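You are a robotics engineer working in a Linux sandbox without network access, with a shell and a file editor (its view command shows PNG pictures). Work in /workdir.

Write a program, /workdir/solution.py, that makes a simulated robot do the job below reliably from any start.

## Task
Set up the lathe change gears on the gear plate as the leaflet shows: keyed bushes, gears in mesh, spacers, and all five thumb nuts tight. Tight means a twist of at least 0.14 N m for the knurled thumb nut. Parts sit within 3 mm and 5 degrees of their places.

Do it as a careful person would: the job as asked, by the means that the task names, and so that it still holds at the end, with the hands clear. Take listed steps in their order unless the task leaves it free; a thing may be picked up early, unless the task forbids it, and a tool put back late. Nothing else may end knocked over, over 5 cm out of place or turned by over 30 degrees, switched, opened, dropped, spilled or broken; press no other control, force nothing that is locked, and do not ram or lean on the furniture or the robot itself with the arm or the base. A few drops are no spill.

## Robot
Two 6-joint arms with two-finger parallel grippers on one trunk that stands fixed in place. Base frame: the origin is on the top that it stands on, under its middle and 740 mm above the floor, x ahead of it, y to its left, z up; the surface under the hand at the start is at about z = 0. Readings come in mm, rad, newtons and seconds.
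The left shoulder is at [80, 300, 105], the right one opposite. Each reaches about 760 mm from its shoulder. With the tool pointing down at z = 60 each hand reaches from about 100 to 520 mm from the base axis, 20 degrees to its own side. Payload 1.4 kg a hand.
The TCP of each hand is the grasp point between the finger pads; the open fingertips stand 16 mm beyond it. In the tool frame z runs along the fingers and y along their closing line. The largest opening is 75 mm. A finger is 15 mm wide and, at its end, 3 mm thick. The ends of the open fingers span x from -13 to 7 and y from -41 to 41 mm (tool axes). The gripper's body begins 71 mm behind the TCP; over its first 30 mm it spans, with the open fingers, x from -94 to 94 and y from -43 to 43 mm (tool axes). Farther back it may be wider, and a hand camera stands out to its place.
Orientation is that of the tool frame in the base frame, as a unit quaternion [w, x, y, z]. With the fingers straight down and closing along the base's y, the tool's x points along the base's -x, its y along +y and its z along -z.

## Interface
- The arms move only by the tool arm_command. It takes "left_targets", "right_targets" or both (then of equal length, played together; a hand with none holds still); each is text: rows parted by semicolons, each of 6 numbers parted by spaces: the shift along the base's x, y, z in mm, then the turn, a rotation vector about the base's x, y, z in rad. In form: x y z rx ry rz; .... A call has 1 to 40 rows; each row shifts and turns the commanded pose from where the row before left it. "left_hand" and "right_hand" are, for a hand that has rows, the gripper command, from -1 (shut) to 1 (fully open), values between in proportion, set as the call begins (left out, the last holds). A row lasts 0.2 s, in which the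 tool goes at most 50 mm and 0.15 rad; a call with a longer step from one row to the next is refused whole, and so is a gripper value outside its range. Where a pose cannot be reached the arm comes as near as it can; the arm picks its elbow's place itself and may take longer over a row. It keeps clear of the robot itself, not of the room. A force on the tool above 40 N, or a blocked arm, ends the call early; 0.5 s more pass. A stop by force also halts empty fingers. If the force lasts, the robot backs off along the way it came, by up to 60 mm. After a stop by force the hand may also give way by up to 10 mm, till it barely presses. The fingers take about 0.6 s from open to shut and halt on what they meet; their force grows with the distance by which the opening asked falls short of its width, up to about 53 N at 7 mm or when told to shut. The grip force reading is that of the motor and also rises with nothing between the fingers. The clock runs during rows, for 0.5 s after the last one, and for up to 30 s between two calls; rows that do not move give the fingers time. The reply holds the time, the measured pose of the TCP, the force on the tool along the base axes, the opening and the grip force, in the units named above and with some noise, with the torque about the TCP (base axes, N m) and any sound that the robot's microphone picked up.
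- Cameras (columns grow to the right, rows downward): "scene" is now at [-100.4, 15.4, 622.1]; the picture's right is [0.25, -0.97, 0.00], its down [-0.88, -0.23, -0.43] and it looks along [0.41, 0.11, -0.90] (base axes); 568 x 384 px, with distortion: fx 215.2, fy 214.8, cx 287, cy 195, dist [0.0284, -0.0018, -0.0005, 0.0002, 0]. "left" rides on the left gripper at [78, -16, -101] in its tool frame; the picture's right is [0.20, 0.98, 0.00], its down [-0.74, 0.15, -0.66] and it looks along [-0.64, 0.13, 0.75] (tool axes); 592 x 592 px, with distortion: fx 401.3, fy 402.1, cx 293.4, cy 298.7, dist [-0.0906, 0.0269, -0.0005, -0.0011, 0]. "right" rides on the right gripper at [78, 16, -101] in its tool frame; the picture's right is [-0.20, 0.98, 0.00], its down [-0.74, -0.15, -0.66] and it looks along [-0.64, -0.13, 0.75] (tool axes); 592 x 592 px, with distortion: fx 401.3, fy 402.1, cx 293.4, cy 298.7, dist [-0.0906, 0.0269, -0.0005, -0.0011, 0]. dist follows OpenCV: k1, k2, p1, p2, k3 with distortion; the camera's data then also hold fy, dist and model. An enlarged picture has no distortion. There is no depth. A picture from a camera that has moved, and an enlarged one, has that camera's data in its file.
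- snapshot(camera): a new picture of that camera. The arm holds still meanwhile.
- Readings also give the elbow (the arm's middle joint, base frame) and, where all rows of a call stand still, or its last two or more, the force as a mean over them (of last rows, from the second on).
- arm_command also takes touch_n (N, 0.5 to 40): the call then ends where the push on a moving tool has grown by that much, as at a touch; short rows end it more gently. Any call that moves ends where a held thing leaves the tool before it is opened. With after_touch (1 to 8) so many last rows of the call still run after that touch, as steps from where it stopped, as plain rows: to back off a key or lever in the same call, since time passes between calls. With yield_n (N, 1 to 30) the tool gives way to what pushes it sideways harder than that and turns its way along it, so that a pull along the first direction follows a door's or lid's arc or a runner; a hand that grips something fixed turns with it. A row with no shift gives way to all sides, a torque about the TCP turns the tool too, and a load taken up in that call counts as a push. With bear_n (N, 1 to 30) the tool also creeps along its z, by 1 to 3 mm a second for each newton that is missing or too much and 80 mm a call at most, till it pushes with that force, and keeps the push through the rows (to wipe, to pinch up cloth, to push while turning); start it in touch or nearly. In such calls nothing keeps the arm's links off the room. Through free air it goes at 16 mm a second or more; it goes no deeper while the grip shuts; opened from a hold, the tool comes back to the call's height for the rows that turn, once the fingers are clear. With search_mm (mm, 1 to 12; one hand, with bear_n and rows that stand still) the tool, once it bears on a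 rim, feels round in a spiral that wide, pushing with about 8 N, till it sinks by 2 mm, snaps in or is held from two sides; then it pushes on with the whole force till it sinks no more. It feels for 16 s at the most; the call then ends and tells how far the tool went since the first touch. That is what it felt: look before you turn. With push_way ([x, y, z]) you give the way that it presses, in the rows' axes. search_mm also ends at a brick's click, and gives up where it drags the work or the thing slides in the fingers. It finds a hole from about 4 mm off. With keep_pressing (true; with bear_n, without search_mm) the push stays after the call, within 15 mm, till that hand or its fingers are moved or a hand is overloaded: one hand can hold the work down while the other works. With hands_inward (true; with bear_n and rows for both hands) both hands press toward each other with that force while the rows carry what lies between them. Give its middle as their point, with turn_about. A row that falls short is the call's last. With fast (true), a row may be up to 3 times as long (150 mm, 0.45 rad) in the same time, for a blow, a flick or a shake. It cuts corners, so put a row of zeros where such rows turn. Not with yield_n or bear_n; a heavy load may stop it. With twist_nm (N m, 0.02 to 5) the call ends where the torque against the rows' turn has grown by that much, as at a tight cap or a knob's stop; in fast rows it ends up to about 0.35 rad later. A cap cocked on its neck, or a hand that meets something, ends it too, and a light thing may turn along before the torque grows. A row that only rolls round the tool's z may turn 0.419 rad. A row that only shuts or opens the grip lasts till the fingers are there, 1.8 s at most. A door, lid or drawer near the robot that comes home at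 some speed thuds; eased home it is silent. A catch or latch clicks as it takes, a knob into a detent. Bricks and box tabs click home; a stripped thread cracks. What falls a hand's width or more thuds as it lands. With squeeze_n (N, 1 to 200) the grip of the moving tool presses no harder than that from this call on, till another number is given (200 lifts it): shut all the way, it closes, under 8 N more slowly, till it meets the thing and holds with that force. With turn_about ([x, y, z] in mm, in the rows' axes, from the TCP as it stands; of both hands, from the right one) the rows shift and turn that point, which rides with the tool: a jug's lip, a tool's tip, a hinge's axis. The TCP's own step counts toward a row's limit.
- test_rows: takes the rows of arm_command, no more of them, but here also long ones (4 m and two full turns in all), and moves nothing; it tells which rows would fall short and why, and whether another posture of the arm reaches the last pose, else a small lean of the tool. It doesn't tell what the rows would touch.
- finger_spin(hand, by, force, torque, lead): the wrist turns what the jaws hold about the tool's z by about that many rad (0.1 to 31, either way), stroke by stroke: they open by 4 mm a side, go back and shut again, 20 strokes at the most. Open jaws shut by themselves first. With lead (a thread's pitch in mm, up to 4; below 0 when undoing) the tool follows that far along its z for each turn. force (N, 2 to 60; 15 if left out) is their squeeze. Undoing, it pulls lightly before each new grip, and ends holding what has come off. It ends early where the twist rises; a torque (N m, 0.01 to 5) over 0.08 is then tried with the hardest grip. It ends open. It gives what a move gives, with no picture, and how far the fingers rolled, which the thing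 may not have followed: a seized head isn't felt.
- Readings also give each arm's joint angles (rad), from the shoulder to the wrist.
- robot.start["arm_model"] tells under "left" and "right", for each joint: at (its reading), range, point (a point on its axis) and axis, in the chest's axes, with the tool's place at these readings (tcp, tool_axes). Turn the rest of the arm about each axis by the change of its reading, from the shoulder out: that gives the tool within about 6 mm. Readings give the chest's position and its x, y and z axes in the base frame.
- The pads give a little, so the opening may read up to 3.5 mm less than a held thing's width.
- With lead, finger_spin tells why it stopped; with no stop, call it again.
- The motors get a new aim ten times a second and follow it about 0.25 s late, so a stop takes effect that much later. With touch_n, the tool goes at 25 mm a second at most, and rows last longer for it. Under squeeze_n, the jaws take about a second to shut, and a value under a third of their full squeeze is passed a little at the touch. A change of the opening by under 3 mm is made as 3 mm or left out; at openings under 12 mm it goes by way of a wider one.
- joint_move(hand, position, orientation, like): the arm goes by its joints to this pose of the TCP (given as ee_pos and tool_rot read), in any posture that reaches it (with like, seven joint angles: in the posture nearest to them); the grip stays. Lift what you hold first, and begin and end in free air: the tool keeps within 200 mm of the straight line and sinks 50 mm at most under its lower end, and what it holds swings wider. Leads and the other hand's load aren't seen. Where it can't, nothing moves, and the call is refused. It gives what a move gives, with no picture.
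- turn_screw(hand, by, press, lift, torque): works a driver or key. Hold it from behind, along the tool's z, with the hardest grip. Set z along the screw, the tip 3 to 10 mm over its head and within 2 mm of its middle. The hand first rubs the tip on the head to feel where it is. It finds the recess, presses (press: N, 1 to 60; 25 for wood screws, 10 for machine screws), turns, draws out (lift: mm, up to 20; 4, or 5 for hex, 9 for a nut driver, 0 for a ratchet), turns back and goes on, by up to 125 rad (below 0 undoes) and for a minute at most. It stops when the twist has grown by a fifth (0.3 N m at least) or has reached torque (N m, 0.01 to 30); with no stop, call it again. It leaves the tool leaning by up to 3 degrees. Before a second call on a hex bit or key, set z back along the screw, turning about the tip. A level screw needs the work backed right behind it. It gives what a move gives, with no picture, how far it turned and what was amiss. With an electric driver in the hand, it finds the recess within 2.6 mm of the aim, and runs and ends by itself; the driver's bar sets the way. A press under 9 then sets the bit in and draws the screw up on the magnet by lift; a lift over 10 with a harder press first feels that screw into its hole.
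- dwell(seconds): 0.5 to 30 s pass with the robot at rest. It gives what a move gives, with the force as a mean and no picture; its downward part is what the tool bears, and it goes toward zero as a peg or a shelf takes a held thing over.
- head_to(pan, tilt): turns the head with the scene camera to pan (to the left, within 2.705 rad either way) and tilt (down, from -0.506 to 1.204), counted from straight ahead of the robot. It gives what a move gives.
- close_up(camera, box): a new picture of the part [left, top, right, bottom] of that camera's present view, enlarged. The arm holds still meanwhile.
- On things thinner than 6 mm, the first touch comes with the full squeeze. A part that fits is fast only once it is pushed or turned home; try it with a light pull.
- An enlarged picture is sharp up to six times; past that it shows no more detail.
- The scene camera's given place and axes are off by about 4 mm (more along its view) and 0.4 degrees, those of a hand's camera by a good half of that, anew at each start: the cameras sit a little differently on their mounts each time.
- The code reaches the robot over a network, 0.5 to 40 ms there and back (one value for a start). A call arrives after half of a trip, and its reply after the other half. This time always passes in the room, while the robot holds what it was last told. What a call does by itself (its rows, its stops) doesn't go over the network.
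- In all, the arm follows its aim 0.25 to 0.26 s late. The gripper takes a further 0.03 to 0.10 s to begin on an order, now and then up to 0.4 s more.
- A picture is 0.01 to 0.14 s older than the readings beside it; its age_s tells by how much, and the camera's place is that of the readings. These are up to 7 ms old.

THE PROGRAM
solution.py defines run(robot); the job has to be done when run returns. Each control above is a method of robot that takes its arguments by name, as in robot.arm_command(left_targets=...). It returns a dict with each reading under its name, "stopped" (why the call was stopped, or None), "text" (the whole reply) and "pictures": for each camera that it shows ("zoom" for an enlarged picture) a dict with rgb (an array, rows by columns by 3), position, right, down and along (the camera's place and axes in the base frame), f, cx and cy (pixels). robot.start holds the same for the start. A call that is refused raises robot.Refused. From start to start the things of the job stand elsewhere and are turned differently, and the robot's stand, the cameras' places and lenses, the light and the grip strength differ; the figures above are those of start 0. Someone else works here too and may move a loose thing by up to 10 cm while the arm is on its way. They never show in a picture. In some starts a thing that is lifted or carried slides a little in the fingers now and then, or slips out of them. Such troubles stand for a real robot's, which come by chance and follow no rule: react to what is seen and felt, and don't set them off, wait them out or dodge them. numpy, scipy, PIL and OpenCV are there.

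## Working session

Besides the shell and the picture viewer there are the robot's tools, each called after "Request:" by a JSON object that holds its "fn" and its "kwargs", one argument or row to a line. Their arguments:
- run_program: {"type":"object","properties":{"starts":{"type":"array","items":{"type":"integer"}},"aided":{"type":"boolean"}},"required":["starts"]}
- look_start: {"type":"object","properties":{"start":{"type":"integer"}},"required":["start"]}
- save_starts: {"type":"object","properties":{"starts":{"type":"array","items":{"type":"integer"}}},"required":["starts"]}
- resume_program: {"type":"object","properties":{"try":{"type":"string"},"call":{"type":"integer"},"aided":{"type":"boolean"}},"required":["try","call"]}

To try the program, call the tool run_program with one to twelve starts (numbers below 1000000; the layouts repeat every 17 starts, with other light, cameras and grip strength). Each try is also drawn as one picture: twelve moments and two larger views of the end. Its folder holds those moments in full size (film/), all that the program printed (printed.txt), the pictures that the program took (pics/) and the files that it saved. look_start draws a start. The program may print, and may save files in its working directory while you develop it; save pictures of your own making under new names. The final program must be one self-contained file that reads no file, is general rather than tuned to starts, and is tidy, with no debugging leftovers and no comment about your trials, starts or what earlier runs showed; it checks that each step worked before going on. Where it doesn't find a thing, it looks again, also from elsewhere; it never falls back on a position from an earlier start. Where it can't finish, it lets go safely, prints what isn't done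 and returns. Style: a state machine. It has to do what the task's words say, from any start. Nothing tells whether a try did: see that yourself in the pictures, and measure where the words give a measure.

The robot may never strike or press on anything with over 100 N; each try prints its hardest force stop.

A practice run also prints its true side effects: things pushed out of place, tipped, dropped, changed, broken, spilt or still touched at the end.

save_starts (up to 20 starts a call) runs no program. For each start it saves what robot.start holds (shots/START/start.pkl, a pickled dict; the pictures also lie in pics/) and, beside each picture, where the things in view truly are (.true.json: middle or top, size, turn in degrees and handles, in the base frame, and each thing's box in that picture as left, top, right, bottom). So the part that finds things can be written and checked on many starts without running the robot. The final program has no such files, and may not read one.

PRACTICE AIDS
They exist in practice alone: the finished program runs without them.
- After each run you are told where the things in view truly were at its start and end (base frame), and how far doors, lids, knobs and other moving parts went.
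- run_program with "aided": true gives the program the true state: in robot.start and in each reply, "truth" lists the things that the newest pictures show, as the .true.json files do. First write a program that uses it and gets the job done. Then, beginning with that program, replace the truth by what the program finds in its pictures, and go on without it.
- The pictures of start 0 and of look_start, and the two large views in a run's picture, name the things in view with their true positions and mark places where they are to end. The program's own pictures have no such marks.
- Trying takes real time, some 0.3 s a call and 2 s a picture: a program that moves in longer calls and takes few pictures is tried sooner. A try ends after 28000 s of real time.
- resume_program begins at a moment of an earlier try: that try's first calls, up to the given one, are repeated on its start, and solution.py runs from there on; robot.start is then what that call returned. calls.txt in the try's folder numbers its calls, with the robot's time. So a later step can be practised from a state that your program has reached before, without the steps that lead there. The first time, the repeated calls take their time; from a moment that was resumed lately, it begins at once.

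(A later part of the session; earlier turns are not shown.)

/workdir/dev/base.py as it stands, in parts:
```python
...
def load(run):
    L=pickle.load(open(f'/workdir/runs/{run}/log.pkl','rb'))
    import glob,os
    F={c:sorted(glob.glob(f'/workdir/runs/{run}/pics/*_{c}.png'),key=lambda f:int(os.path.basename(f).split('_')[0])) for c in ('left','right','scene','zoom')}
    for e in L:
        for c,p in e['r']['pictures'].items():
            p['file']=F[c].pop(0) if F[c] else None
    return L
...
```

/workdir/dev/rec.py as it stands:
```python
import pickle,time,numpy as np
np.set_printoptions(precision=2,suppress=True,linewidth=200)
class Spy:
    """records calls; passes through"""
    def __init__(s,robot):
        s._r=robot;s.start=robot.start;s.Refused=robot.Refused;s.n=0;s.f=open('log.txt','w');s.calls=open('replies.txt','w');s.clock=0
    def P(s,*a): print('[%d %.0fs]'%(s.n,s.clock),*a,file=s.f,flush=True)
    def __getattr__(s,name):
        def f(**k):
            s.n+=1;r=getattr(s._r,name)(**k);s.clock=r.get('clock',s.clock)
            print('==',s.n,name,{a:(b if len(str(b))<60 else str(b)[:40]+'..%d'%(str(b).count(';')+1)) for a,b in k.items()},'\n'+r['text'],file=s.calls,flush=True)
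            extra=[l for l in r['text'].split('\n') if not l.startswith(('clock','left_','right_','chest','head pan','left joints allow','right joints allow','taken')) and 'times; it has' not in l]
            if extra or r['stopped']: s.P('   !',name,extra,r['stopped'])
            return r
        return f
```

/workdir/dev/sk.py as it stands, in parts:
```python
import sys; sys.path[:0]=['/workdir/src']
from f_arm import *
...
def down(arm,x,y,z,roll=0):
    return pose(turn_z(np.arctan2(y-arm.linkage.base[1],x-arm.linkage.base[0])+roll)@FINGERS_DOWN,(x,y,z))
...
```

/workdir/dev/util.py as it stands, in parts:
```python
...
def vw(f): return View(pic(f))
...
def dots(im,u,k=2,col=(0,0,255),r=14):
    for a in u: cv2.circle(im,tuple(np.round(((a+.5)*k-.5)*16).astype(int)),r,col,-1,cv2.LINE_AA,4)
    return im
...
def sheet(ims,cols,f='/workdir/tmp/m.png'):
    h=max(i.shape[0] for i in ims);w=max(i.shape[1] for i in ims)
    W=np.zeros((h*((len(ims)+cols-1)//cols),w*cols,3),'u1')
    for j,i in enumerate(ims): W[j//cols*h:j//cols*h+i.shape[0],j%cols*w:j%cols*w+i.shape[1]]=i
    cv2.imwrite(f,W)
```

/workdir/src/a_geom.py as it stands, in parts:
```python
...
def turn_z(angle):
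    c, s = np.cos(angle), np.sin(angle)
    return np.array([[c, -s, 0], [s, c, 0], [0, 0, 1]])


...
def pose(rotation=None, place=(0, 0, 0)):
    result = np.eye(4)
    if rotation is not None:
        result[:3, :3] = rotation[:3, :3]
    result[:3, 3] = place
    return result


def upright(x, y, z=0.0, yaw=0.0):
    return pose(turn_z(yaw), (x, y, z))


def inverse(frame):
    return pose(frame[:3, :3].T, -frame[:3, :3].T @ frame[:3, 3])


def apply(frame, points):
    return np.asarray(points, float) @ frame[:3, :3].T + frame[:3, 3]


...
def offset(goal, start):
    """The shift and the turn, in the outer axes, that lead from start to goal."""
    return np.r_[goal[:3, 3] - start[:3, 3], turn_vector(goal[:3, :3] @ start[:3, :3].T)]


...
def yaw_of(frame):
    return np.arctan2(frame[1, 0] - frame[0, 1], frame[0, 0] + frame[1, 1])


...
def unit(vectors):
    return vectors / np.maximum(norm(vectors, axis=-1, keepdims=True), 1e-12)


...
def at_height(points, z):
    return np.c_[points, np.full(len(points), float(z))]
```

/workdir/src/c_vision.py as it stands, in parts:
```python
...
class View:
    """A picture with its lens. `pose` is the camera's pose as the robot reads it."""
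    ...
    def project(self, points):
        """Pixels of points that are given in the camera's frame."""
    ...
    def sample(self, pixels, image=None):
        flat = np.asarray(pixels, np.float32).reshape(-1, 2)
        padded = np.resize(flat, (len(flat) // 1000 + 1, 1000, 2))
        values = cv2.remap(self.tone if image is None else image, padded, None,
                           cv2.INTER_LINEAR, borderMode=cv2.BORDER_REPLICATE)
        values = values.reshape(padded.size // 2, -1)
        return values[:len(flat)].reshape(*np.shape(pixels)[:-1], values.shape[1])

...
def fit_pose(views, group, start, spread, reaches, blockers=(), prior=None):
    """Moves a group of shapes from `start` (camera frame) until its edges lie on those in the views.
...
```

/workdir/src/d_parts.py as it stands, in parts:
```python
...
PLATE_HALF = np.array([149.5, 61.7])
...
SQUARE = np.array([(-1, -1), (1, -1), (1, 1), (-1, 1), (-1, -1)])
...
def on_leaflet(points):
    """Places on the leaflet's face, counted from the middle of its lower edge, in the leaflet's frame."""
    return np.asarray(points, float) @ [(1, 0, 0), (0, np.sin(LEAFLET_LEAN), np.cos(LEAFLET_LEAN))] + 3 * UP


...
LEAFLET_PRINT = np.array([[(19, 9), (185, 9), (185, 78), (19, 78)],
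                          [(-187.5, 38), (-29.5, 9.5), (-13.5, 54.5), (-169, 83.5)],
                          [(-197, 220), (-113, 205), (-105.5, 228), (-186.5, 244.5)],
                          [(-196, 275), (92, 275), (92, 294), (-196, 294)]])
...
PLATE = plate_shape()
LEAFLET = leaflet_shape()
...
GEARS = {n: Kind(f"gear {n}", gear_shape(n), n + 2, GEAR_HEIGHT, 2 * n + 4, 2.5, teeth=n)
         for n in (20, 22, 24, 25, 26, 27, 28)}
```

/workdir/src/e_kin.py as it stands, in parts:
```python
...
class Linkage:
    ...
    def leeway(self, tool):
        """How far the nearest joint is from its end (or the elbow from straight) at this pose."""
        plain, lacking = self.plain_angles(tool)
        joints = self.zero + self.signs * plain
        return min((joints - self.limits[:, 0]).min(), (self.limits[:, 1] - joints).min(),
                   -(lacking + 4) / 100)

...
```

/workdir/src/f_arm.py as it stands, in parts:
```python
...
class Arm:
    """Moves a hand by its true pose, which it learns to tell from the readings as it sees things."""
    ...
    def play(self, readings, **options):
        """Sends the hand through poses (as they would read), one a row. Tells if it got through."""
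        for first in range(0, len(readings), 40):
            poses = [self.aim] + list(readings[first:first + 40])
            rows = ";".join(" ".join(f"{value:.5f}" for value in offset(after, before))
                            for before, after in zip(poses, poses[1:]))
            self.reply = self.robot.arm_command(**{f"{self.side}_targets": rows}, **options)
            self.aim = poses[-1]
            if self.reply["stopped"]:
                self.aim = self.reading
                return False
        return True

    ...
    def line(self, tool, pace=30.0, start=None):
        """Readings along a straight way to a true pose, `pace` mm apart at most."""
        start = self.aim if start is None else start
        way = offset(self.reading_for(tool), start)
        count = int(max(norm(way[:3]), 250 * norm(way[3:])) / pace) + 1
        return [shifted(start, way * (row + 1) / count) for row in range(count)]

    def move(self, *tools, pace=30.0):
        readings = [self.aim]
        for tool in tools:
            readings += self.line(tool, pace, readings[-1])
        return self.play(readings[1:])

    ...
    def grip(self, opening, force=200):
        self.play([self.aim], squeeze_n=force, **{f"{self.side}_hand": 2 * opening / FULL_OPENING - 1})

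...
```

View /workdir/tmp/m.png

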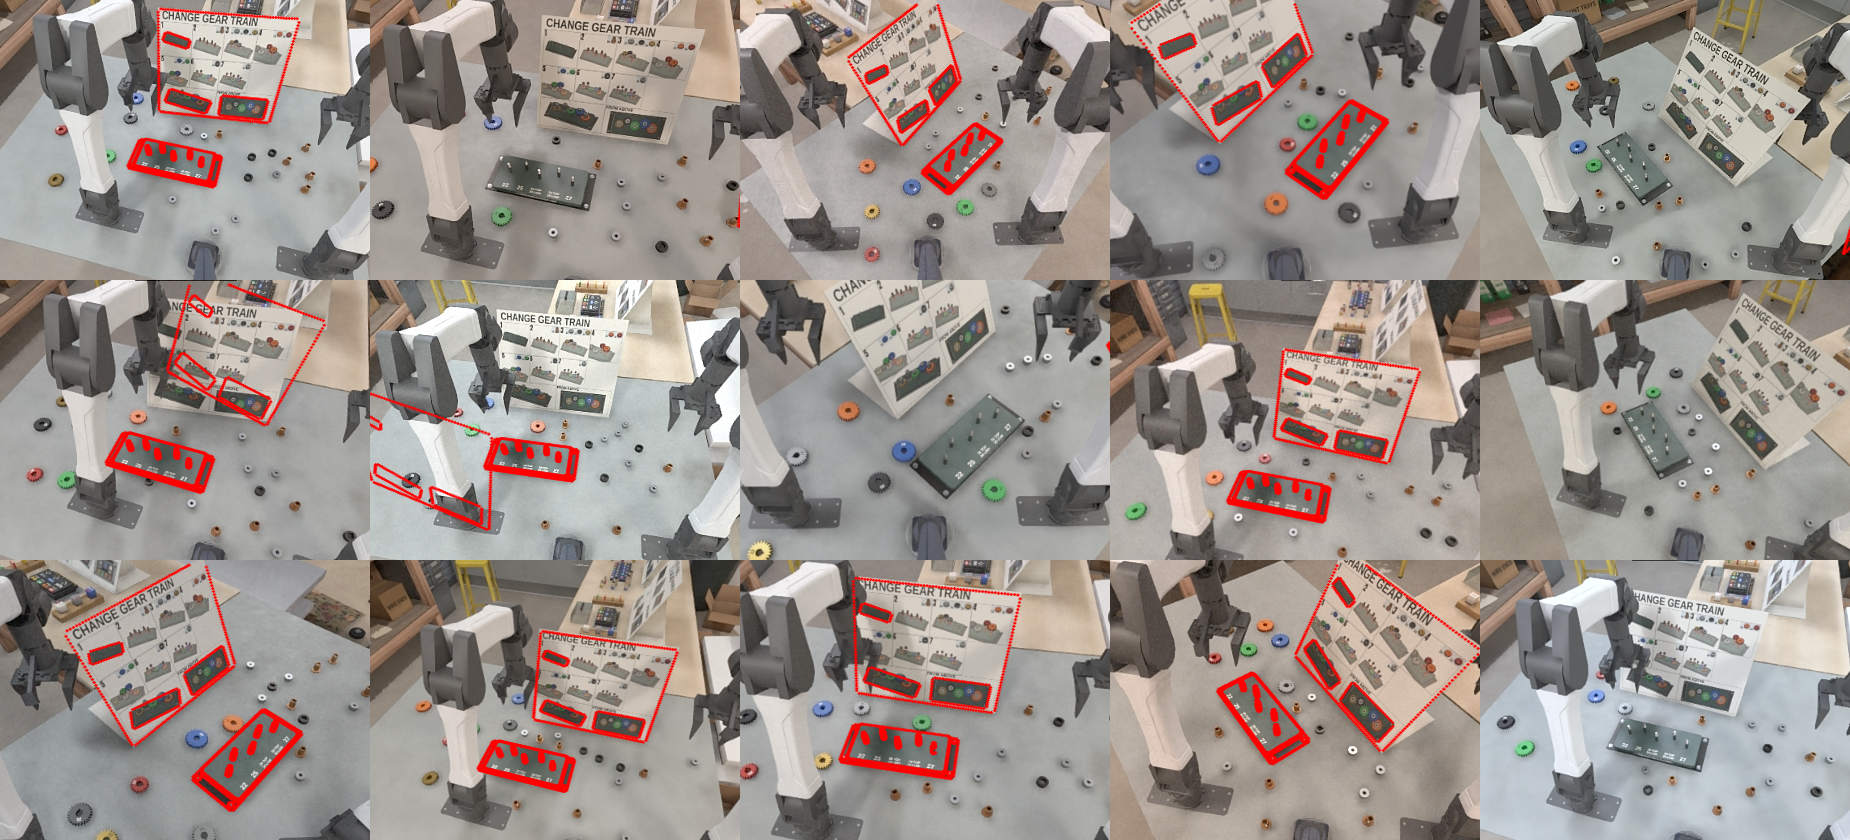

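```bash
cd /workdir/dev && cat > l4.py <<'EOF'
from util import *
from d_parts import *
def grid(xs, ys):
    return np.stack(np.meshgrid(xs, ys), -1).reshape(-1, 2)
def straddles(outline, spacing, width):
    pairs=[]
    for start, end in zip(outline, np.roll(outline, -1, 0)):
        out = width * unit((end - start)[::-1] * (1, -1))
        pairs += [(p - out, p + out) for p in np.linspace(start, end, int(3.5 + norm(end - start) / spacing))[1:-1]]
    return np.array(pairs)
def likely_places(view, camera, pairs, places, yaws, count):
    grey = view.tone.mean(-1)
    back = inverse(camera)
    centres = apply(back, at_height(places, 0))
    scores = []
    for yaw in yaws:
        found = view.sample(view.project(centres[:, None,None] + pairs @ (back[:3, :3] @ turn_z(yaw)).T), grey)[..., 0]
        scores.append(np.clip((found[...,1]-found[...,0])/25,-1,1).mean(1))
    scores=np.array(scores)
    best = np.argsort(-scores, None)[:3000]
    out=[]
    for k, n in zip(*np.unravel_index(best, scores.shape)):
        if all(norm(places[n]-o[1][:2,3])>40 for o in out): out.append((scores[k,n],upright(*places[n], 0, yaws[k])))
        if len(out)==count: break
    return out
ims=[];res={}
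for i in range(17):
    v=View(start(i)['pictures']['scene']);t=time.time()
    P=straddles(SQUARE[:4]*PLATE_HALF,40,11);P=np.concatenate([P,0*P[...,:1]+8],-1)
    G=grid(np.arange(-100,750,12),np.arange(-700,700,12));G=G[norm(G,axis=1)<750]
    c=likely_places(v,v.pose,P,G,np.arange(0,180,6)*DEG,4)
    fs=[max((fit_pose([v],[(PLATE,I)],inverse(v.pose)@x[1]@upright(0,0,0,a),[20,20,.1,1e-4,1e-4,.2],[10,8,5,3,2]) for a in (0,np.pi)),key=lambda f:f.share) for x in c]
    W=v.pose@max(fs,key=lambda f:f.share).pose
    P=on_leaflet(np.vstack([straddles(o,60,9) for o in LEAFLET_PRINT]))
    G=grid(np.arange(-100,900,10),np.arange(-700,700,10));G=G[norm(G-W[:2,3],axis=1)<450]
    l=likely_places(v,v.pose,P,G,np.arange(-170,-10,5)*DEG,4)
    ls=[fit_pose([v],[(LEAFLET,I)],inverse(v.pose)@x[1],[20,20,.1,1e-4,1e-4,.2],[14,10,8,5,3,2]) for x in l];f=max(ls,key=lambda f:f.share*f.count);Lf=v.pose@f.pose
    print(i,np.array([x[0] for x in c]),np.array([x.share for x in fs]),W[:2,3],'%.1f'%(yaw_of(W)/DEG),np.array([x[0] for x in l]),np.array([x.share for x in ls]),(inverse(W)@Lf)[:2,3],'%.1f'%(yaw_of(inverse(W)@Lf)/DEG),'%.1fs'%(time.time()-t))
    res[i]=(W,Lf)
pickle.dump(res,open('fix.pkl','wb'))
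EOF
python l4.py
```

```text
0 [0.89 0.7  0.66 0.64] [0.76 0.33 0.39 0.39] [291.31 158.48] -90.0 [0.88 0.48 0.46 0.46] [0.73 0.39 0.34 0.23] [ 84.42 233.13] 6.3 3.5s
1 [0.95 0.78 0.64 0.63] [0.75 0.32 0.29 0.27] [298.66 160.17] -89.8 [0.93 0.56 0.52 0.45] [0.73 0.46 0.38 0.46] [137.9  223.08] 2.2 3.1s
2 [0.92 0.67 0.65 0.63] [0.73 0.26 0.35 0.44] [ 343.13 -145.5 ] -45.0 [0.93 0.52 0.5  0.47] [0.81 0.8  0.44 0.26] [ 90.18 225.  ] 9.2 3.5s
3 [0.91 0.65 0.6  0.58] [0.68 0.25 0.27 0.25] [ 311.66 -172.48] -45.2 [0.8  0.48 0.46 0.44] [0.85 0.28 0.17 0.15] [ 22.39 257.83] 0.5 3.3s
4 [0.84 0.78 0.76 0.75] [0.76 0.36 0.38 0.34] [318.53 187.8 ] -134.8 [0.81 0.59 0.51 0.43] [0.79 0.51 0.47 0.27] [ 68.51 221.23] 1.6 3.6s
5 [0.95 0.64 0.63 0.63] [0.72 0.31 0.24 0.36] [242.48 214.95] -90.3 [0.87 0.53 0.48 0.44] [0.82 0.48 0.27 0.35] [ 83.32 225.49] 8.3 4.2s
6 [0.99 0.65 0.64 0.63] [0.75 0.4  0.41 0.29] [285.41 158.76] -89.8 [0.83 0.55 0.48 0.47] [0.81 0.47 0.27 0.24] [ 37.46 232.78] 0.4 3.6s
7 [0.83 0.65 0.62 0.58] [0.62 0.29 0.34 0.22] [ 242.82 -113.78] -45.4 [0.73 0.45 0.43 0.43] [0.54 0.25 0.2  0.21] [129.81 193.83] 1.5 3.5s
8 [0.98 0.72 0.68 0.66] [0.76 0.3  0.36 0.38] [286.37 157.93] -89.8 [0.84 0.53 0.49 0.46] [0.8  0.52 0.26 0.4 ] [121.71 223.4 ] -4.5 3.8s
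9 [0.89 0.74 0.71 0.71] [0.7  0.36 0.3  0.31] [324.86 188.26] -134.4 [0.88 0.51 0.48 0.46] [0.73 0.24 0.4  0.27] [ 64.11 237.86] 1.1 3.7s
10 [0.8  0.63 0.62 0.61] [0.75 0.29 0.29 0.3 ] [ 299.41 -177.52] -45.1 [0.93 0.53 0.52 0.45] [0.79 0.41 0.27 0.33] [ 27.54 233.65] -0.4 3.6s
11 [0.96 0.7  0.65 0.65] [0.76 0.31 0.33 0.24] [249.37 212.54] -90.4 [0.9  0.53 0.5  0.5 ] [0.73 0.51 0.59 0.37] [165.18 199.58] -0.0 3.3s
12 [0.79 0.7  0.68 0.65] [0.75 0.24 0.29 0.4 ] [291.48 152.68] -89.7 [0.81 0.56 0.44 0.44] [0.7  0.53 0.26 0.26] [ 31.86 179.26] -1.3 3.6s
13 [0.82 0.69 0.68 0.67] [0.74 0.36 0.33 0.31] [324.93 187.57] -135.2 [0.87 0.57 0.51 0.5 ] [0.66 0.41 0.36 0.2 ] [ 76.28 204.34] -2.1 3.5s
14 [1.   0.65 0.64 0.64] [0.67 0.28 0.33 0.44] [296.21 163.61] -89.7 [0.84 0.5  0.46 0.45] [0.82 0.24 0.56 0.29] [  4.32 183.15] -2.0 3.6s
15 [0.94 0.71 0.66 0.64] [0.72 0.51 0.42 0.27] [282.81 157.41] -90.1 [0.84 0.48 0.47 0.45] [0.9  0.21 0.25 0.4 ] [ 66.37 189.69] -2.8 3.5s
16 [0.77 0.69 0.68 0.67] [0.68 0.36 0.32 0.37] [321.11 178.45] -134.5 [0.94 0.49 0.48 0.42] [0.73 0.5  0.19 0.26] [ 72.12 191.34] -1.0 3.6s
```

```bash
cd /workdir/dev && cat > l5.py <<'EOF'
from util import *
from f_arm import *
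s=start(0);ims=[]
def rd(h): return pose(Rotation.from_quat(np.roll(s[h+'_tool_rot'],-1)).as_matrix(),s[h+'_ee_pos'])
for n in (1,2,3,4,5,14):
    v=vw('/workdir/runs/004_start0/pics/%03d_zoom.png'%n);im=cv2.resize((255*(v.rgb[:,:,::-1]/255.)**.5).astype('u1'),None,fx=1,fy=1)
    if n<6:
      for h in('left','right'):
        T=inverse(v.pose)@rd(h)
        for z in (-71,-101):
            u=v.project(apply(T,at_height(SQUARE*(94,43),z)));cv2.polylines(im,[u.astype('i4')],True,(0,0,255))
        dots(im,v.project(apply(T,[(0,0,0),(78,0,-101),(-44,0,-166),(0,39,16),(0,-39,16)])),1,(0,255,0),40)
    ims.append(im)
sheet(ims,3)
print(s['arm_model']['left'])
EOF
python l5.py
```

```text
{'at': [0.0096, 0.44157, 0.0, 1.35176, 1.37061, 1.56277, 0.01134], 'range': [[-2.58309, 3.01942], [-1.53589, 2.05949], [0.0, 0.0], [0.03491, 3.05433], [-1.53589, 1.53589], [0.03491, 3.10669], [-2.05949, 2.05949]], 'point': [[60.0, 300.0, -40.9], [80.0, 299.8, 0.0], [80.0, 299.8, 0.0], [192.8, 298.7, 238.7], [445.0, 296.3, 243.2], [482.8, 296.0, 168.3], [442.6, 296.1, 133.9]], 'axis': [[0.0, 0.0, -1.0], [0.0095, 1.0, 0.0], [0.0, 0.0, 0.0], [0.0095, 1.0, 0.0], [0.0095, 1.0, 0.0], [0.9997, -0.0095, -0.0222], [0.0223, 0.0078, 0.9997]], 'slides': [False, False, False, False, False, False, False], 'tcp': [395.7, 295.0, 3.9], 'tool_axes': [[-0.9998, -0.0018, 0.0223], [-0.0019, 1.0, -0.0078], [-0.0223, -0.0078, -0.9997]]}
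```

View /workdir/tmp/m.png

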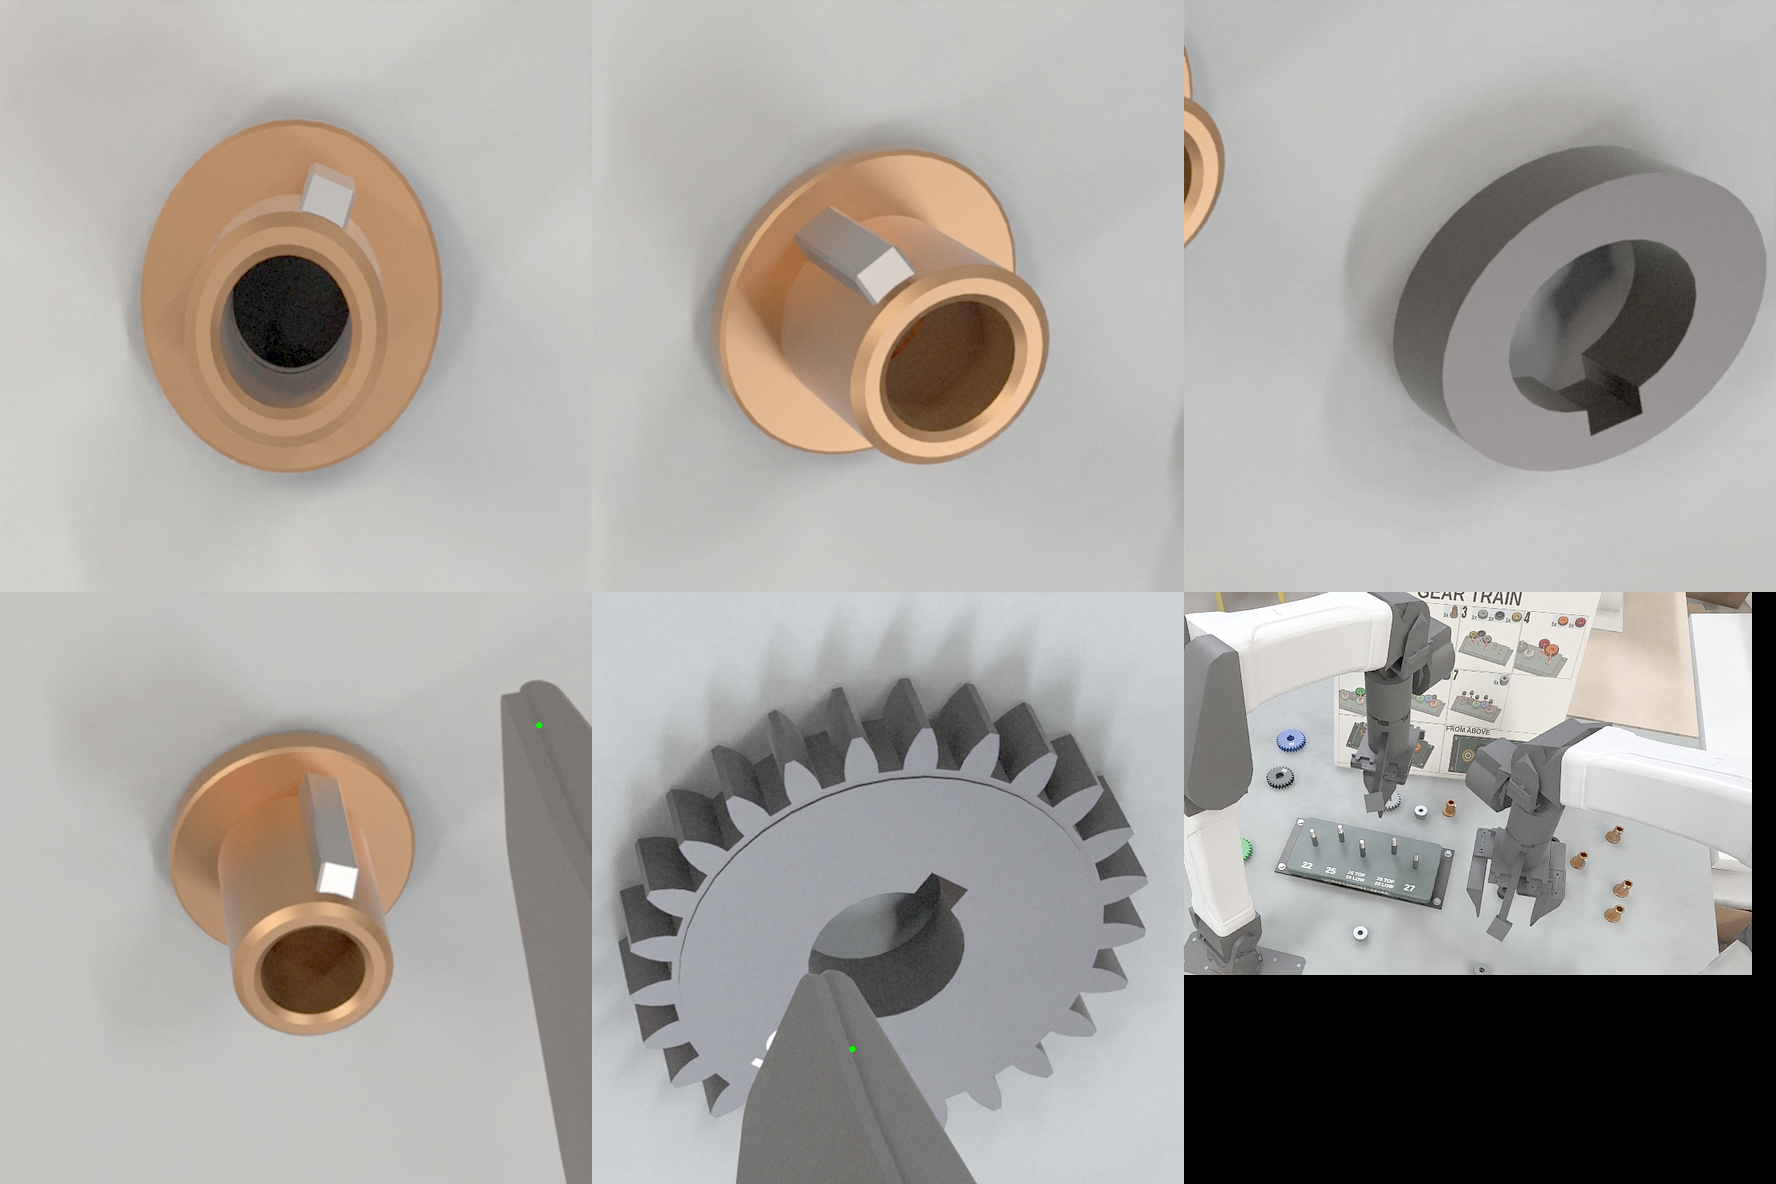

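```bash
cd /workdir && cat > solution.py <<'EOF'
import sys; sys.path[:0]=['/workdir/dev','/workdir/src']
from sk import *
def run(robot):
    r=Spy(robot);P=r.P
    L,R=Arm(r,'left'),Arm(r,'right')
    def polar(a,ang,rad,z,roll=0): return down(a,*(a.linkage.base+rad*np.array([np.cos(ang),np.sin(ang)])),z,roll)
    L.move(*[polar(L,a,240,120) for a in (0,.5,1,1.5,2)])
    sc=View(r.snapshot(camera='scene')['pictures']['scene'])
    c=np.array([330,40,260.]);out=[]
    R.move(polar(R,0,260,150),polar(R,.8,260,150))
    z=unit(np.array([.31,.95,0]));d=unit(c-90*z-sc.pose[:3,3]);z=unit(z-d*(z@d))
    for name,Rs in (('y',[np.c_[np.cross(s*d,z),s*d,z] for s in(1,-1)]),('x',[np.c_[s*d,np.cross(z,s*d),z] for s in(1,-1)])):
        T=max((pose(x,c) for x in Rs),key=R.linkage.leeway);P(name,R.linkage.leeway(T))
        R.move(T)
        for g in (75,0):
            R.grip(g)
            u=sc.project(apply(inverse(sc.pose),apply(T,[-20,0,-110])))
            p=r.close_up(camera='scene',box=[int(x) for x in np.r_[u-(80,54),u+(80,54)]])['pictures']['zoom']
            out.append((p,R.reading,g))
    R.grip(50)
    R.move(polar(R,.8,260,150))
    def test(a,T,tag):
        rows=';'.join(' '.join('%.4f'%x for x in offset(q,p)) for p,q in zip([a.aim]+T,T))
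        t=robot.test_rows(**{a.side+'_targets':rows})
        P(tag,'%.2f'%a.linkage.leeway(T[-1]),t['text'][:330].replace('\n',' | '),[k for k in t if k not in('text','pictures','stopped','truth')])
    for rad in (140,120,100,80):
        for roll in (0,1.6): test(R,[polar(R,.8,200,100,roll),polar(R,.8,rad,60,roll),polar(R,.8,rad,19,roll)],f'own {rad} {roll}')
    for dist in (140,120,100,80,60):
        for roll in (-1.6,0,1.6): test(R,[down(R,200,-50,100,roll),down(R,dist,0,60,roll),down(R,dist,0,19,roll)],f'mast {dist} {roll}')
    R.move(*[polar(R,a,240,120) for a in (.5,0,-.5,-1,-1.5,-2)])
    tiles=[]
    for pan in (0,-1.2,1.2):
        r.head_to(pan=pan,tilt=1.2)
        tiles.append(r.snapshot(camera='scene')['pictures']['scene'])
    r.head_to(pan=0,tilt=1.2)
    for x in range(4):
        for y in range(4):
            tiles.append(r.close_up(camera='scene',box=[x*136,y*92,x*136+160,y*92+108])['pictures']['zoom'])
    pickle.dump((out,tiles,L.reading,R.reading),open('out.pkl','wb'))
EOF
```

```text
(no output)
```

Request:
{"fn": "run_program", "kwargs": {
  "starts": [0],
  "aided": true
}}

```text
start 0: the program ran to its end; ended at 40 s after 62 calls; force stops 0; side effects: none; picture: runs/014_start0/film.png
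truly, at the start (base frame, mm): keyed bush middle [294.0, -270.0, 14.0], turned -38.0 degrees; change gear middle [128.0, 513.0, 6.0], turned 17.0 degrees; gear spacer middle [378.0, -91.0, 6.0], turned 87.0 degrees; keyed bush middle [387.0, -207.0, 14.0], turned -148.0 degrees; change gear middle [441.0, 376.0, 6.0], turned 164.0 degrees; gear spacer middle [294.0, -90.0, 6.0], turned -117.0 degrees; keyed bush middle [444.0, 37.0, 14.0], turned -105.0 degrees; change gear middle [439.0, 157.0, 6.0], turned -119.0 degrees; change gear middle [256.0, 390.0, 6.0], turned -91.0 degrees; keyed bush middle [347.0, -283.0, 14.0], turned 150.0 degrees; change gear middle [321.0, 595.0, 6.0], turned -90.0 degrees; change gear middle [543.0, 391.0, 6.0], turned 28.0 degrees; keyed bush middle [460.0, -267.0, 14.0], turned 157.0 degrees; change gear middle [443.0, 542.0, 6.0], turned -8.0 degrees; gear spacer middle [412.0, -157.0, 6.0], turned 19.0 degrees; knurled thumb nut middle [139.0, -70.0, 8.0], turned -176.0 degrees
truly, at the end (base frame, mm): keyed bush middle [294.0, -270.0, 14.0], turned -38.0 degrees; gear spacer middle [378.0, -91.0, 6.0], turned 87.0 degrees; keyed bush middle [387.0, -207.0, 14.0], turned -148.0 degrees; change gear middle [441.0, 376.0, 6.0], turned 164.0 degrees; gear spacer middle [294.0, -90.0, 6.0], turned -117.0 degrees; keyed bush middle [444.0, 37.0, 14.0], turned -105.0 degrees; change gear middle [439.0, 157.0, 6.0], turned -119.0 degrees; change gear middle [256.0, 390.0, 6.0], turned -91.0 degrees; keyed bush middle [347.0, -283.0, 14.0], turned 150.0 degrees; change gear middle [321.0, 595.0, 6.0], turned -90.0 degrees; change gear middle [543.0, 391.0, 6.0], turned 28.0 degrees; keyed bush middle [460.0, -267.0, 14.0],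 turned 157.0 degrees; change gear middle [443.0, 542.0, 6.0], turned -8.0 degrees; gear spacer middle [412.0, -157.0, 6.0], turned 19.0 degrees; knurled thumb nut middle [139.0, -70.0, 8.0], turned -176.0 degrees; knurled thumb nut middle [326.0, -177.0, 8.0], turned -53.0 degrees
```

```bash
cd /workdir; cut -c1-330 runs/014_start0/log.txt; cd dev; cat > l6.py <<'EOF'
from util import *
out,tiles,_,_=pickle.load(open('/workdir/runs/014_start0/out.pkl','rb'));ims=[]
for k,(p,T,g) in enumerate(out):
    v=View(p);a,z=np.mgrid[110:-130:-.4,-260:40:.4]
    P=np.stack([a,0*a,z],-1) if k<2 else np.stack([0*a-40,a,z],-1)
    im=(255*(v.sample(v.project(apply(inverse(v.pose)@T,P)),v.rgb)[:,:,::-1]/255.)**.5).astype('u1').copy()
    for x in range(-100,101,50): cv2.line(im,(0,int((110-x)/.4)),(999,int((110-x)/.4)),(0,0,255));cv2.putText(im,str(x),(0,int((110-x)/.4)),0,.4,(0,0,255))
    for x in range(-250,1,50): cv2.line(im,(int((x+260)/.4),0),(int((x+260)/.4),999),(0,0,255));cv2.putText(im,str(x),(int((x+260)/.4),12),0,.4,(0,0,255))
    ims.append(im)
sheet(ims,2)
EOF
python l6.py
```

```text
[3 8s] y 0.7667240653931394
[8 13s] x 0.6454236455724152
[15 25s] own 140 0 0.57 right hand would fall short: row 2, 3 (row 2: the arm would meet the robot's body; short by 4.0 mm and 0.0 rad; no clear posture reaches the last pose from here; it does with the tool turned by [-0.262, 0.0, 0.0] rad about the base axes) ['right hand would fall short']
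[15 25s] own 140 1.6 0.46 every row is in reach ['every row is in reach']
[15 25s] own 120 0 0.51 right hand would fall short: row 2, 3 (row 2: the arm would meet the robot's body; short by 19.0 mm and 0.0 rad; no clear posture reaches the last pose from here; it does with the tool turned by [-0.367, -0.384, 0.0] rad about the base axes) ['right hand would fall short']
[15 25s] own 120 1.6 0.41 right hand would fall short: row 3 (row 3: the arm would meet the robot's body; short by 30.0 mm and 0.0 rad; no clear posture reaches the last pose from here; it does with the tool turned by [-0.384, 0.349, 0.0] rad about the base axes) ['right hand would fall short']
[15 25s] own 100 0 0.46 right hand would fall short: row 2, 3 (row 2: the arm would meet the robot's body; short by 34.0 mm and 0.0 rad; no clear posture reaches the last pose from here; it does with the tool turned by [-0.524, 0.0, 0.0] rad about the base axes) ['right hand would fall short']
[15 25s] own 100 1.6 0.37 right hand would fall short: row 2, 3 (row 2: the arm would meet the robot's body; short by 14.0 mm and 0.0 rad; no clear posture reaches the last pose from here) ['right hand would fall short']
[15 25s] own 80 0 0.41 right hand would fall short: row 2, 3 (row 2: the arm would meet the robot's body; short by 51.0 mm and 0.0 rad; no clear posture reaches the last pose from here) ['right hand would fall short']
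[15 25s] own 80 1.6 0.34 right hand would fall short: row 2, 3 (row 2: the arm would meet the robot's body; short by 33.0 mm and 0.0 rad; no clear posture reaches the last pose from here) ['right hand would fall short']
[15 25s] mast 140 -1.6 0.60 every row is in reach ['every row is in reach']
[15 25s] mast 140 0 0.57 every row is in reach ['every row is in reach']
[15 25s] mast 140 1.6 0.60 every row is in reach ['every row is in reach']
[15 25s] mast 120 -1.6 0.60 every row is in reach ['every row is in reach']
[15 25s] mast 120 0 0.58 every row is in reach ['every row is in reach']
[15 25s] mast 120 1.6 0.60 right hand would fall short: row 3 (row 3: the arm would meet the robot's body; short by 21.0 mm and 0.0 rad; no clear posture reaches the last pose from here; it does with the tool turned by [-0.157, 0.209, 0.0] rad about the base axes) ['right hand would fall short']
[15 25s] mast 100 -1.6 0.60 every row is in reach ['every row is in reach']
[15 25s] mast 100 0 0.58 every row is in reach ['every row is in reach']
[15 25s] mast 100 1.6 0.60 right hand would fall short: row 2, 3 (row 2: the arm would meet the robot's body; short by 5.0 mm and 0.017 rad; no clear posture reaches the last pose from here; it does with the tool turned by [-0.332, 0.401, 0.0] rad about the base axes) ['right hand would fall short']
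[15 25s] mast 80 -1.6 0.61 right hand would fall short: row 3 (row 3: the arm would meet the robot's body; short by 22.0 mm and 0.0 rad; no clear posture reaches the last pose from here; it does with the tool turned by [-0.262, 0.017, 0.0] rad about the base axes) ['right hand would fall short']
[15 25s] mast 80 0 0.59 right hand would fall short: row 2, 3 (row 2: the arm would meet the robot's body; short by 4.0 mm and 0.017 rad; no clear posture reaches the last pose from here) ['right hand would fall short']
[15 25s] mast 80 1.6 0.61 right hand would fall short: row 2, 3 (row 2: the arm would meet the robot's body; short by 25.0 mm and 0.087 rad; no clear posture reaches the last pose from here; it does with the tool turned by [0.017, 0.524, 0.0] rad about the base axes) ['right hand would fall short']
[15 25s] mast 60 -1.6 0.61 right hand would fall short: row 2, 3 (row 2: the arm would meet the robot's body; short by 25.0 mm and 0.087 rad; no clear posture reaches the last pose from here; it does with the tool turned by [-0.262, 0.0, 0.0] rad about the base axes) ['right hand would fall short']
[15 25s] mast 60 0 0.59 right hand would fall short: row 2, 3 (row 2: the arm would meet the robot's body; short by 23.0 mm and 0.07 rad; no clear posture reaches the last pose from here) ['right hand would fall short']
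[15 25s] mast 60 1.6 0.61 right hand would fall short: row 2, 3 (row 2: the arm would meet the robot's body; short by 43.0 mm and 0.14 rad; no clear posture reaches the last pose from here) ['right hand would fall short']
```

View /workdir/tmp/m.png

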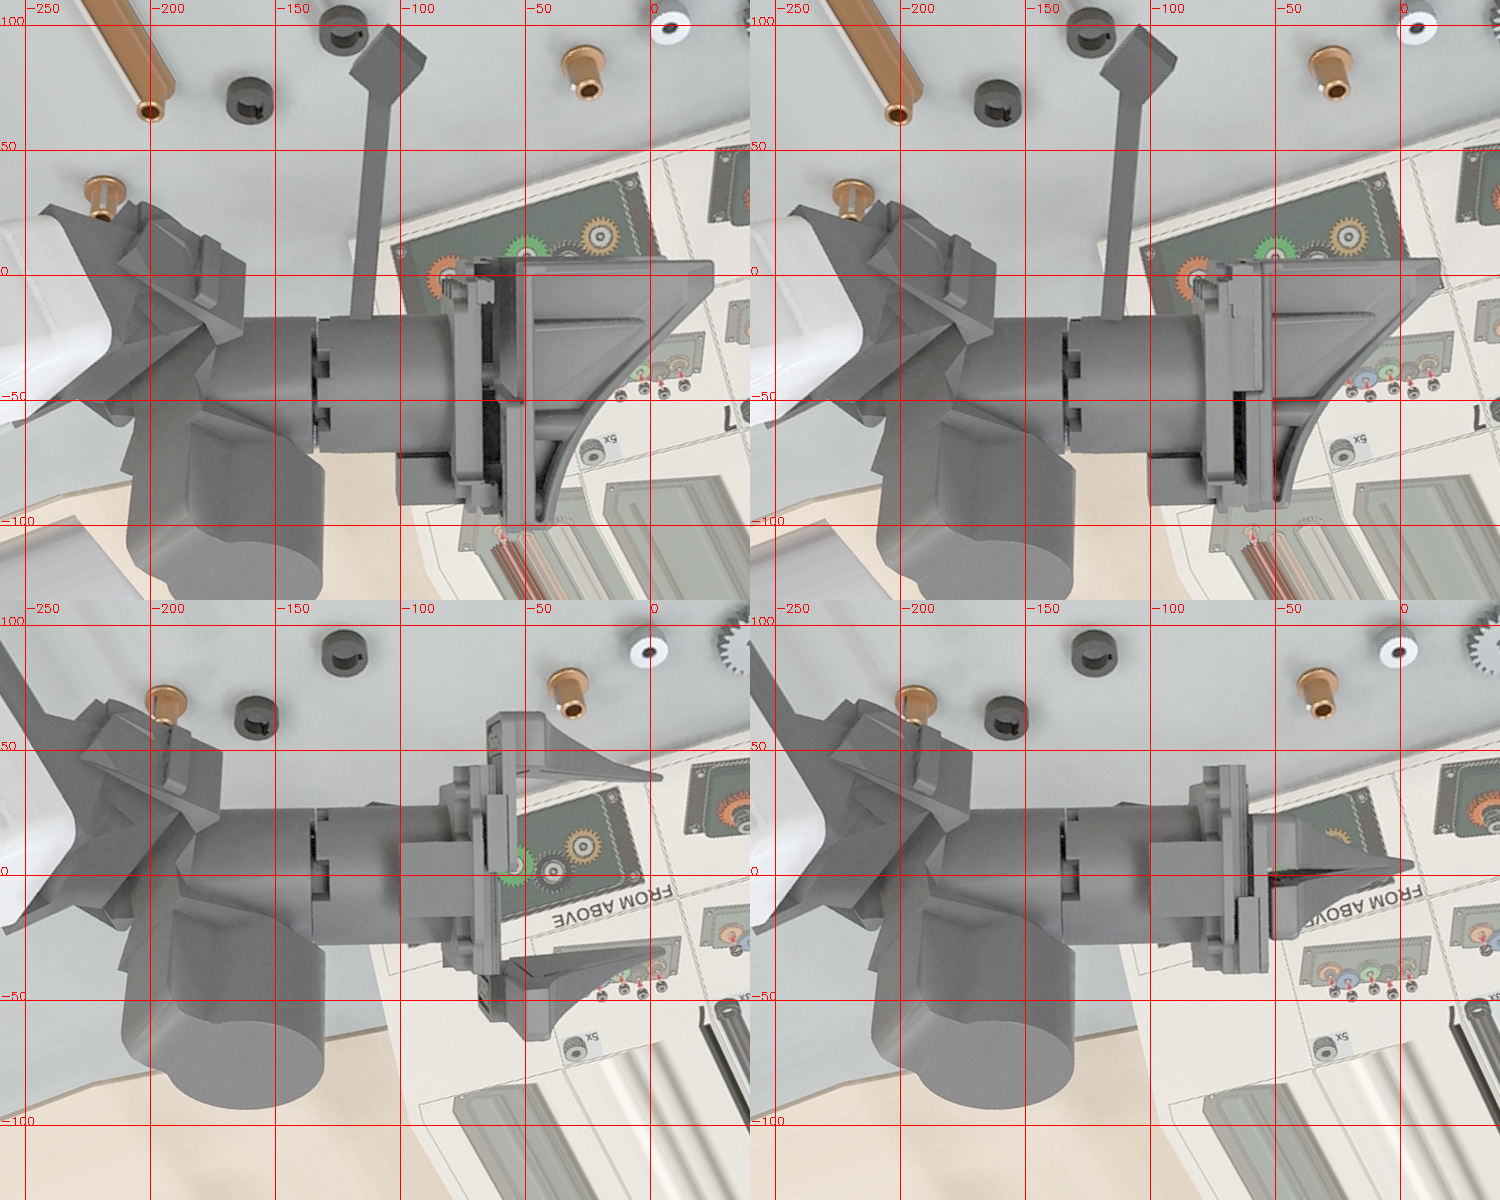

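```bash
cd /workdir/dev; cat > l7.py <<'EOF'
from util import *
from d_parts import *
out,tiles,_,_=pickle.load(open('/workdir/runs/014_start0/out.pkl','rb'))
V=[View(p) for p in tiles[3:]];t=time.time()
low=np.array([-350,-850]);size=(1300,1700)
M=np.zeros((size[1],size[0],3),'f4');RGB=np.zeros(M.shape,'u1')
for v in V:
    K=np.array([[v.focal[0],0,v.centre[0]],[0,v.focal[1],v.centre[1]],[0,0,1]])
    Hm=K@(inverse(v.pose)@upright(*low,11))[:3,[0,1,3]]
    cv2.warpPerspective(v.rgb,Hm,size,RGB,cv2.WARP_INVERSE_MAP|cv2.INTER_LINEAR,cv2.BORDER_TRANSPARENT)
M=cv2.GaussianBlur(np.log(RGB+np.float32(25))*100,(0,0),.7)
sl=(cv2.Sobel(M,-1,1,0)+1j*cv2.Sobel(M,-1,0,1))/4;D=(sl**2).sum(-1);D/=abs(D)+8**2
def ringscore(r):
    n=int(r+2);y,x=np.mgrid[-n:n+1,-n:n+1];w=np.maximum(1-abs(np.hypot(x,y)-r),0);w/=w.sum();a=2*np.arctan2(y,x)
    return cv2.filter2D(D.real.astype('f4'),-1,w*np.cos(a))+cv2.filter2D(D.imag.astype('f4'),-1,w*np.sin(a))
b=ringscore(8.07)
S={'bush':(b+ringscore(5.4))/2,'spacer':(b+ringscore(13.9))/2,'nut':(ringscore(11.8)+ringscore(4.4))/2}
for n in GEARS: S[n]=(b-ringscore(n))/2
A=np.array(list(S.values()));best=A.max(0);pk=np.argwhere((best==ndimage.maximum_filter(best,25))&(best>.3))
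print(time.time()-t)
im=RGB[:,:,::-1].copy()
for y,x in sorted(pk,key=lambda p:-best[tuple(p)])[:40]:
    print(low+(x,y),list(S)[A[:,y,x].argmax()],A[:,y,x]);cv2.putText(im,'%s %.2f'%(list(S)[A[:,y,x].argmax()],best[y,x]),(x+14,y),0,.5,(0,0,255))
cv2.imwrite('/workdir/tmp/m.png',im[250:1600,:1100])
EOF
python l7.py
```

```text
2.5351510047912598
[154 128] nut [ 0.5   0.16  0.98 -0.15 -0.12 -0.07 -0.05 -0.03 -0.03 -0.02]
[424  88] nut [ 0.48  0.12  0.97 -0.05 -0.08 -0.05 -0.05 -0.05 -0.05 -0.05]
[ 88 -21] nut [ 0.47  0.14  0.9  -0.1  -0.03 -0.01 -0.01 -0.01 -0.01 -0.01]
[457  37] bush [0.87 0.32 0.47 0.46 0.44 0.42 0.41 0.41 0.41 0.42]
[ 303 -277] bush [0.85 0.35 0.45 0.4  0.39 0.4  0.4  0.4  0.39 0.37]
[ 398 -213] bush [0.85 0.34 0.48 0.44 0.42 0.42 0.42 0.39 0.38 0.39]
[ 327 -179] nut [ 0.41  0.12  0.83 -0.07 -0.06 -0.07 -0.08 -0.07 -0.07 -0.05]
[ 357 -290] bush [0.83 0.31 0.42 0.45 0.44 0.42 0.42 0.42 0.41 0.39]
[ 473 -274] bush [0.81 0.33 0.44 0.45 0.46 0.45 0.45 0.43 0.42 0.42]
[140 -72] nut [ 0.48  0.12  0.8  -0.15 -0.09 -0.05 -0.03 -0.04 -0.04 -0.04]
[610 -53] bush [0.77 0.55 0.57 0.21 0.24 0.32 0.33 0.36 0.42 0.45]
[848  -9] bush [0.77 0.5  0.71 0.33 0.31 0.31 0.32 0.33 0.33 0.34]
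[586  28] bush [0.77 0.58 0.65 0.21 0.25 0.31 0.35 0.36 0.35 0.36]
[293 -90] spacer [0.33 0.76 0.16 0.12 0.19 0.24 0.23 0.23 0.25 0.26]
[606   4] bush [0.76 0.54 0.56 0.36 0.39 0.38 0.36 0.38 0.42 0.44]
[591 -24] bush [0.76 0.57 0.58 0.25 0.32 0.33 0.35 0.38 0.4  0.43]
[ 411 -157] spacer [0.26 0.76 0.08 0.2  0.19 0.2  0.22 0.24 0.24 0.24]
[377 -92] spacer [0.31 0.74 0.11 0.15 0.15 0.21 0.22 0.21 0.22 0.23]
[595 -77] bush [0.74 0.65 0.65 0.2  0.25 0.27 0.31 0.36 0.4  0.42]
[809 290] nut [0.54 0.59 0.72 0.31 0.27 0.21 0.22 0.23 0.26 0.27]
[341  19] bush [0.72 0.48 0.4  0.39 0.4  0.41 0.41 0.41 0.4  0.4 ]
[726 273] nut [0.49 0.45 0.71 0.19 0.2  0.22 0.18 0.16 0.16 0.18]
[812 252] spacer [0.55 0.69 0.45 0.25 0.27 0.21 0.22 0.18 0.17 0.2 ]
[442 544] bush [0.68 0.38 0.3  0.35 0.28 0.27 0.34 0.4  0.4  0.38]
[628 225] bush [0.68 0.35 0.33 0.34 0.28 0.32 0.31 0.34 0.36 0.39]
[241 297] bush [0.67 0.35 0.32 0.29 0.31 0.35 0.37 0.38 0.38 0.38]
[242  18] bush [0.67 0.41 0.37 0.28 0.31 0.34 0.35 0.36 0.36 0.36]
[618 167] bush [0.66 0.3  0.38 0.23 0.24 0.23 0.23 0.22 0.25 0.28]
[620 252] bush [0.65 0.29 0.3  0.22 0.17 0.15 0.17 0.14 0.15 0.19]
[541 391] bush [0.64 0.41 0.12 0.39 0.36 0.26 0.35 0.49 0.57 0.55]
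[585 139] spacer [0.48 0.64 0.33 0.21 0.14 0.18 0.19 0.23 0.25 0.26]
[721 295] nut [0.58 0.51 0.63 0.39 0.37 0.34 0.33 0.3  0.26 0.24]
[830 121] spacer [0.37 0.63 0.22 0.18 0.17 0.2  0.25 0.24 0.23 0.27]
[734 163] bush [0.63 0.38 0.32 0.36 0.31 0.33 0.37 0.37 0.36 0.35]
[937 620] bush [0.63 0.21 0.35 0.2  0.21 0.23 0.22 0.22 0.22 0.22]
[921 584] bush [0.62 0.3  0.12 0.35 0.37 0.37 0.37 0.38 0.39 0.39]
[437 156] 24 [0.5  0.39 0.08 0.26 0.48 0.62 0.51 0.38 0.33 0.37]
[602 143] bush [0.62 0.12 0.28 0.27 0.25 0.22 0.21 0.19 0.18 0.16]
[846 664] bush [0.61 0.18 0.42 0.19 0.19 0.18 0.16 0.16 0.17 0.17]
[320 598] bush [0.6  0.43 0.13 0.38 0.32 0.3  0.32 0.36 0.37 0.36]
```

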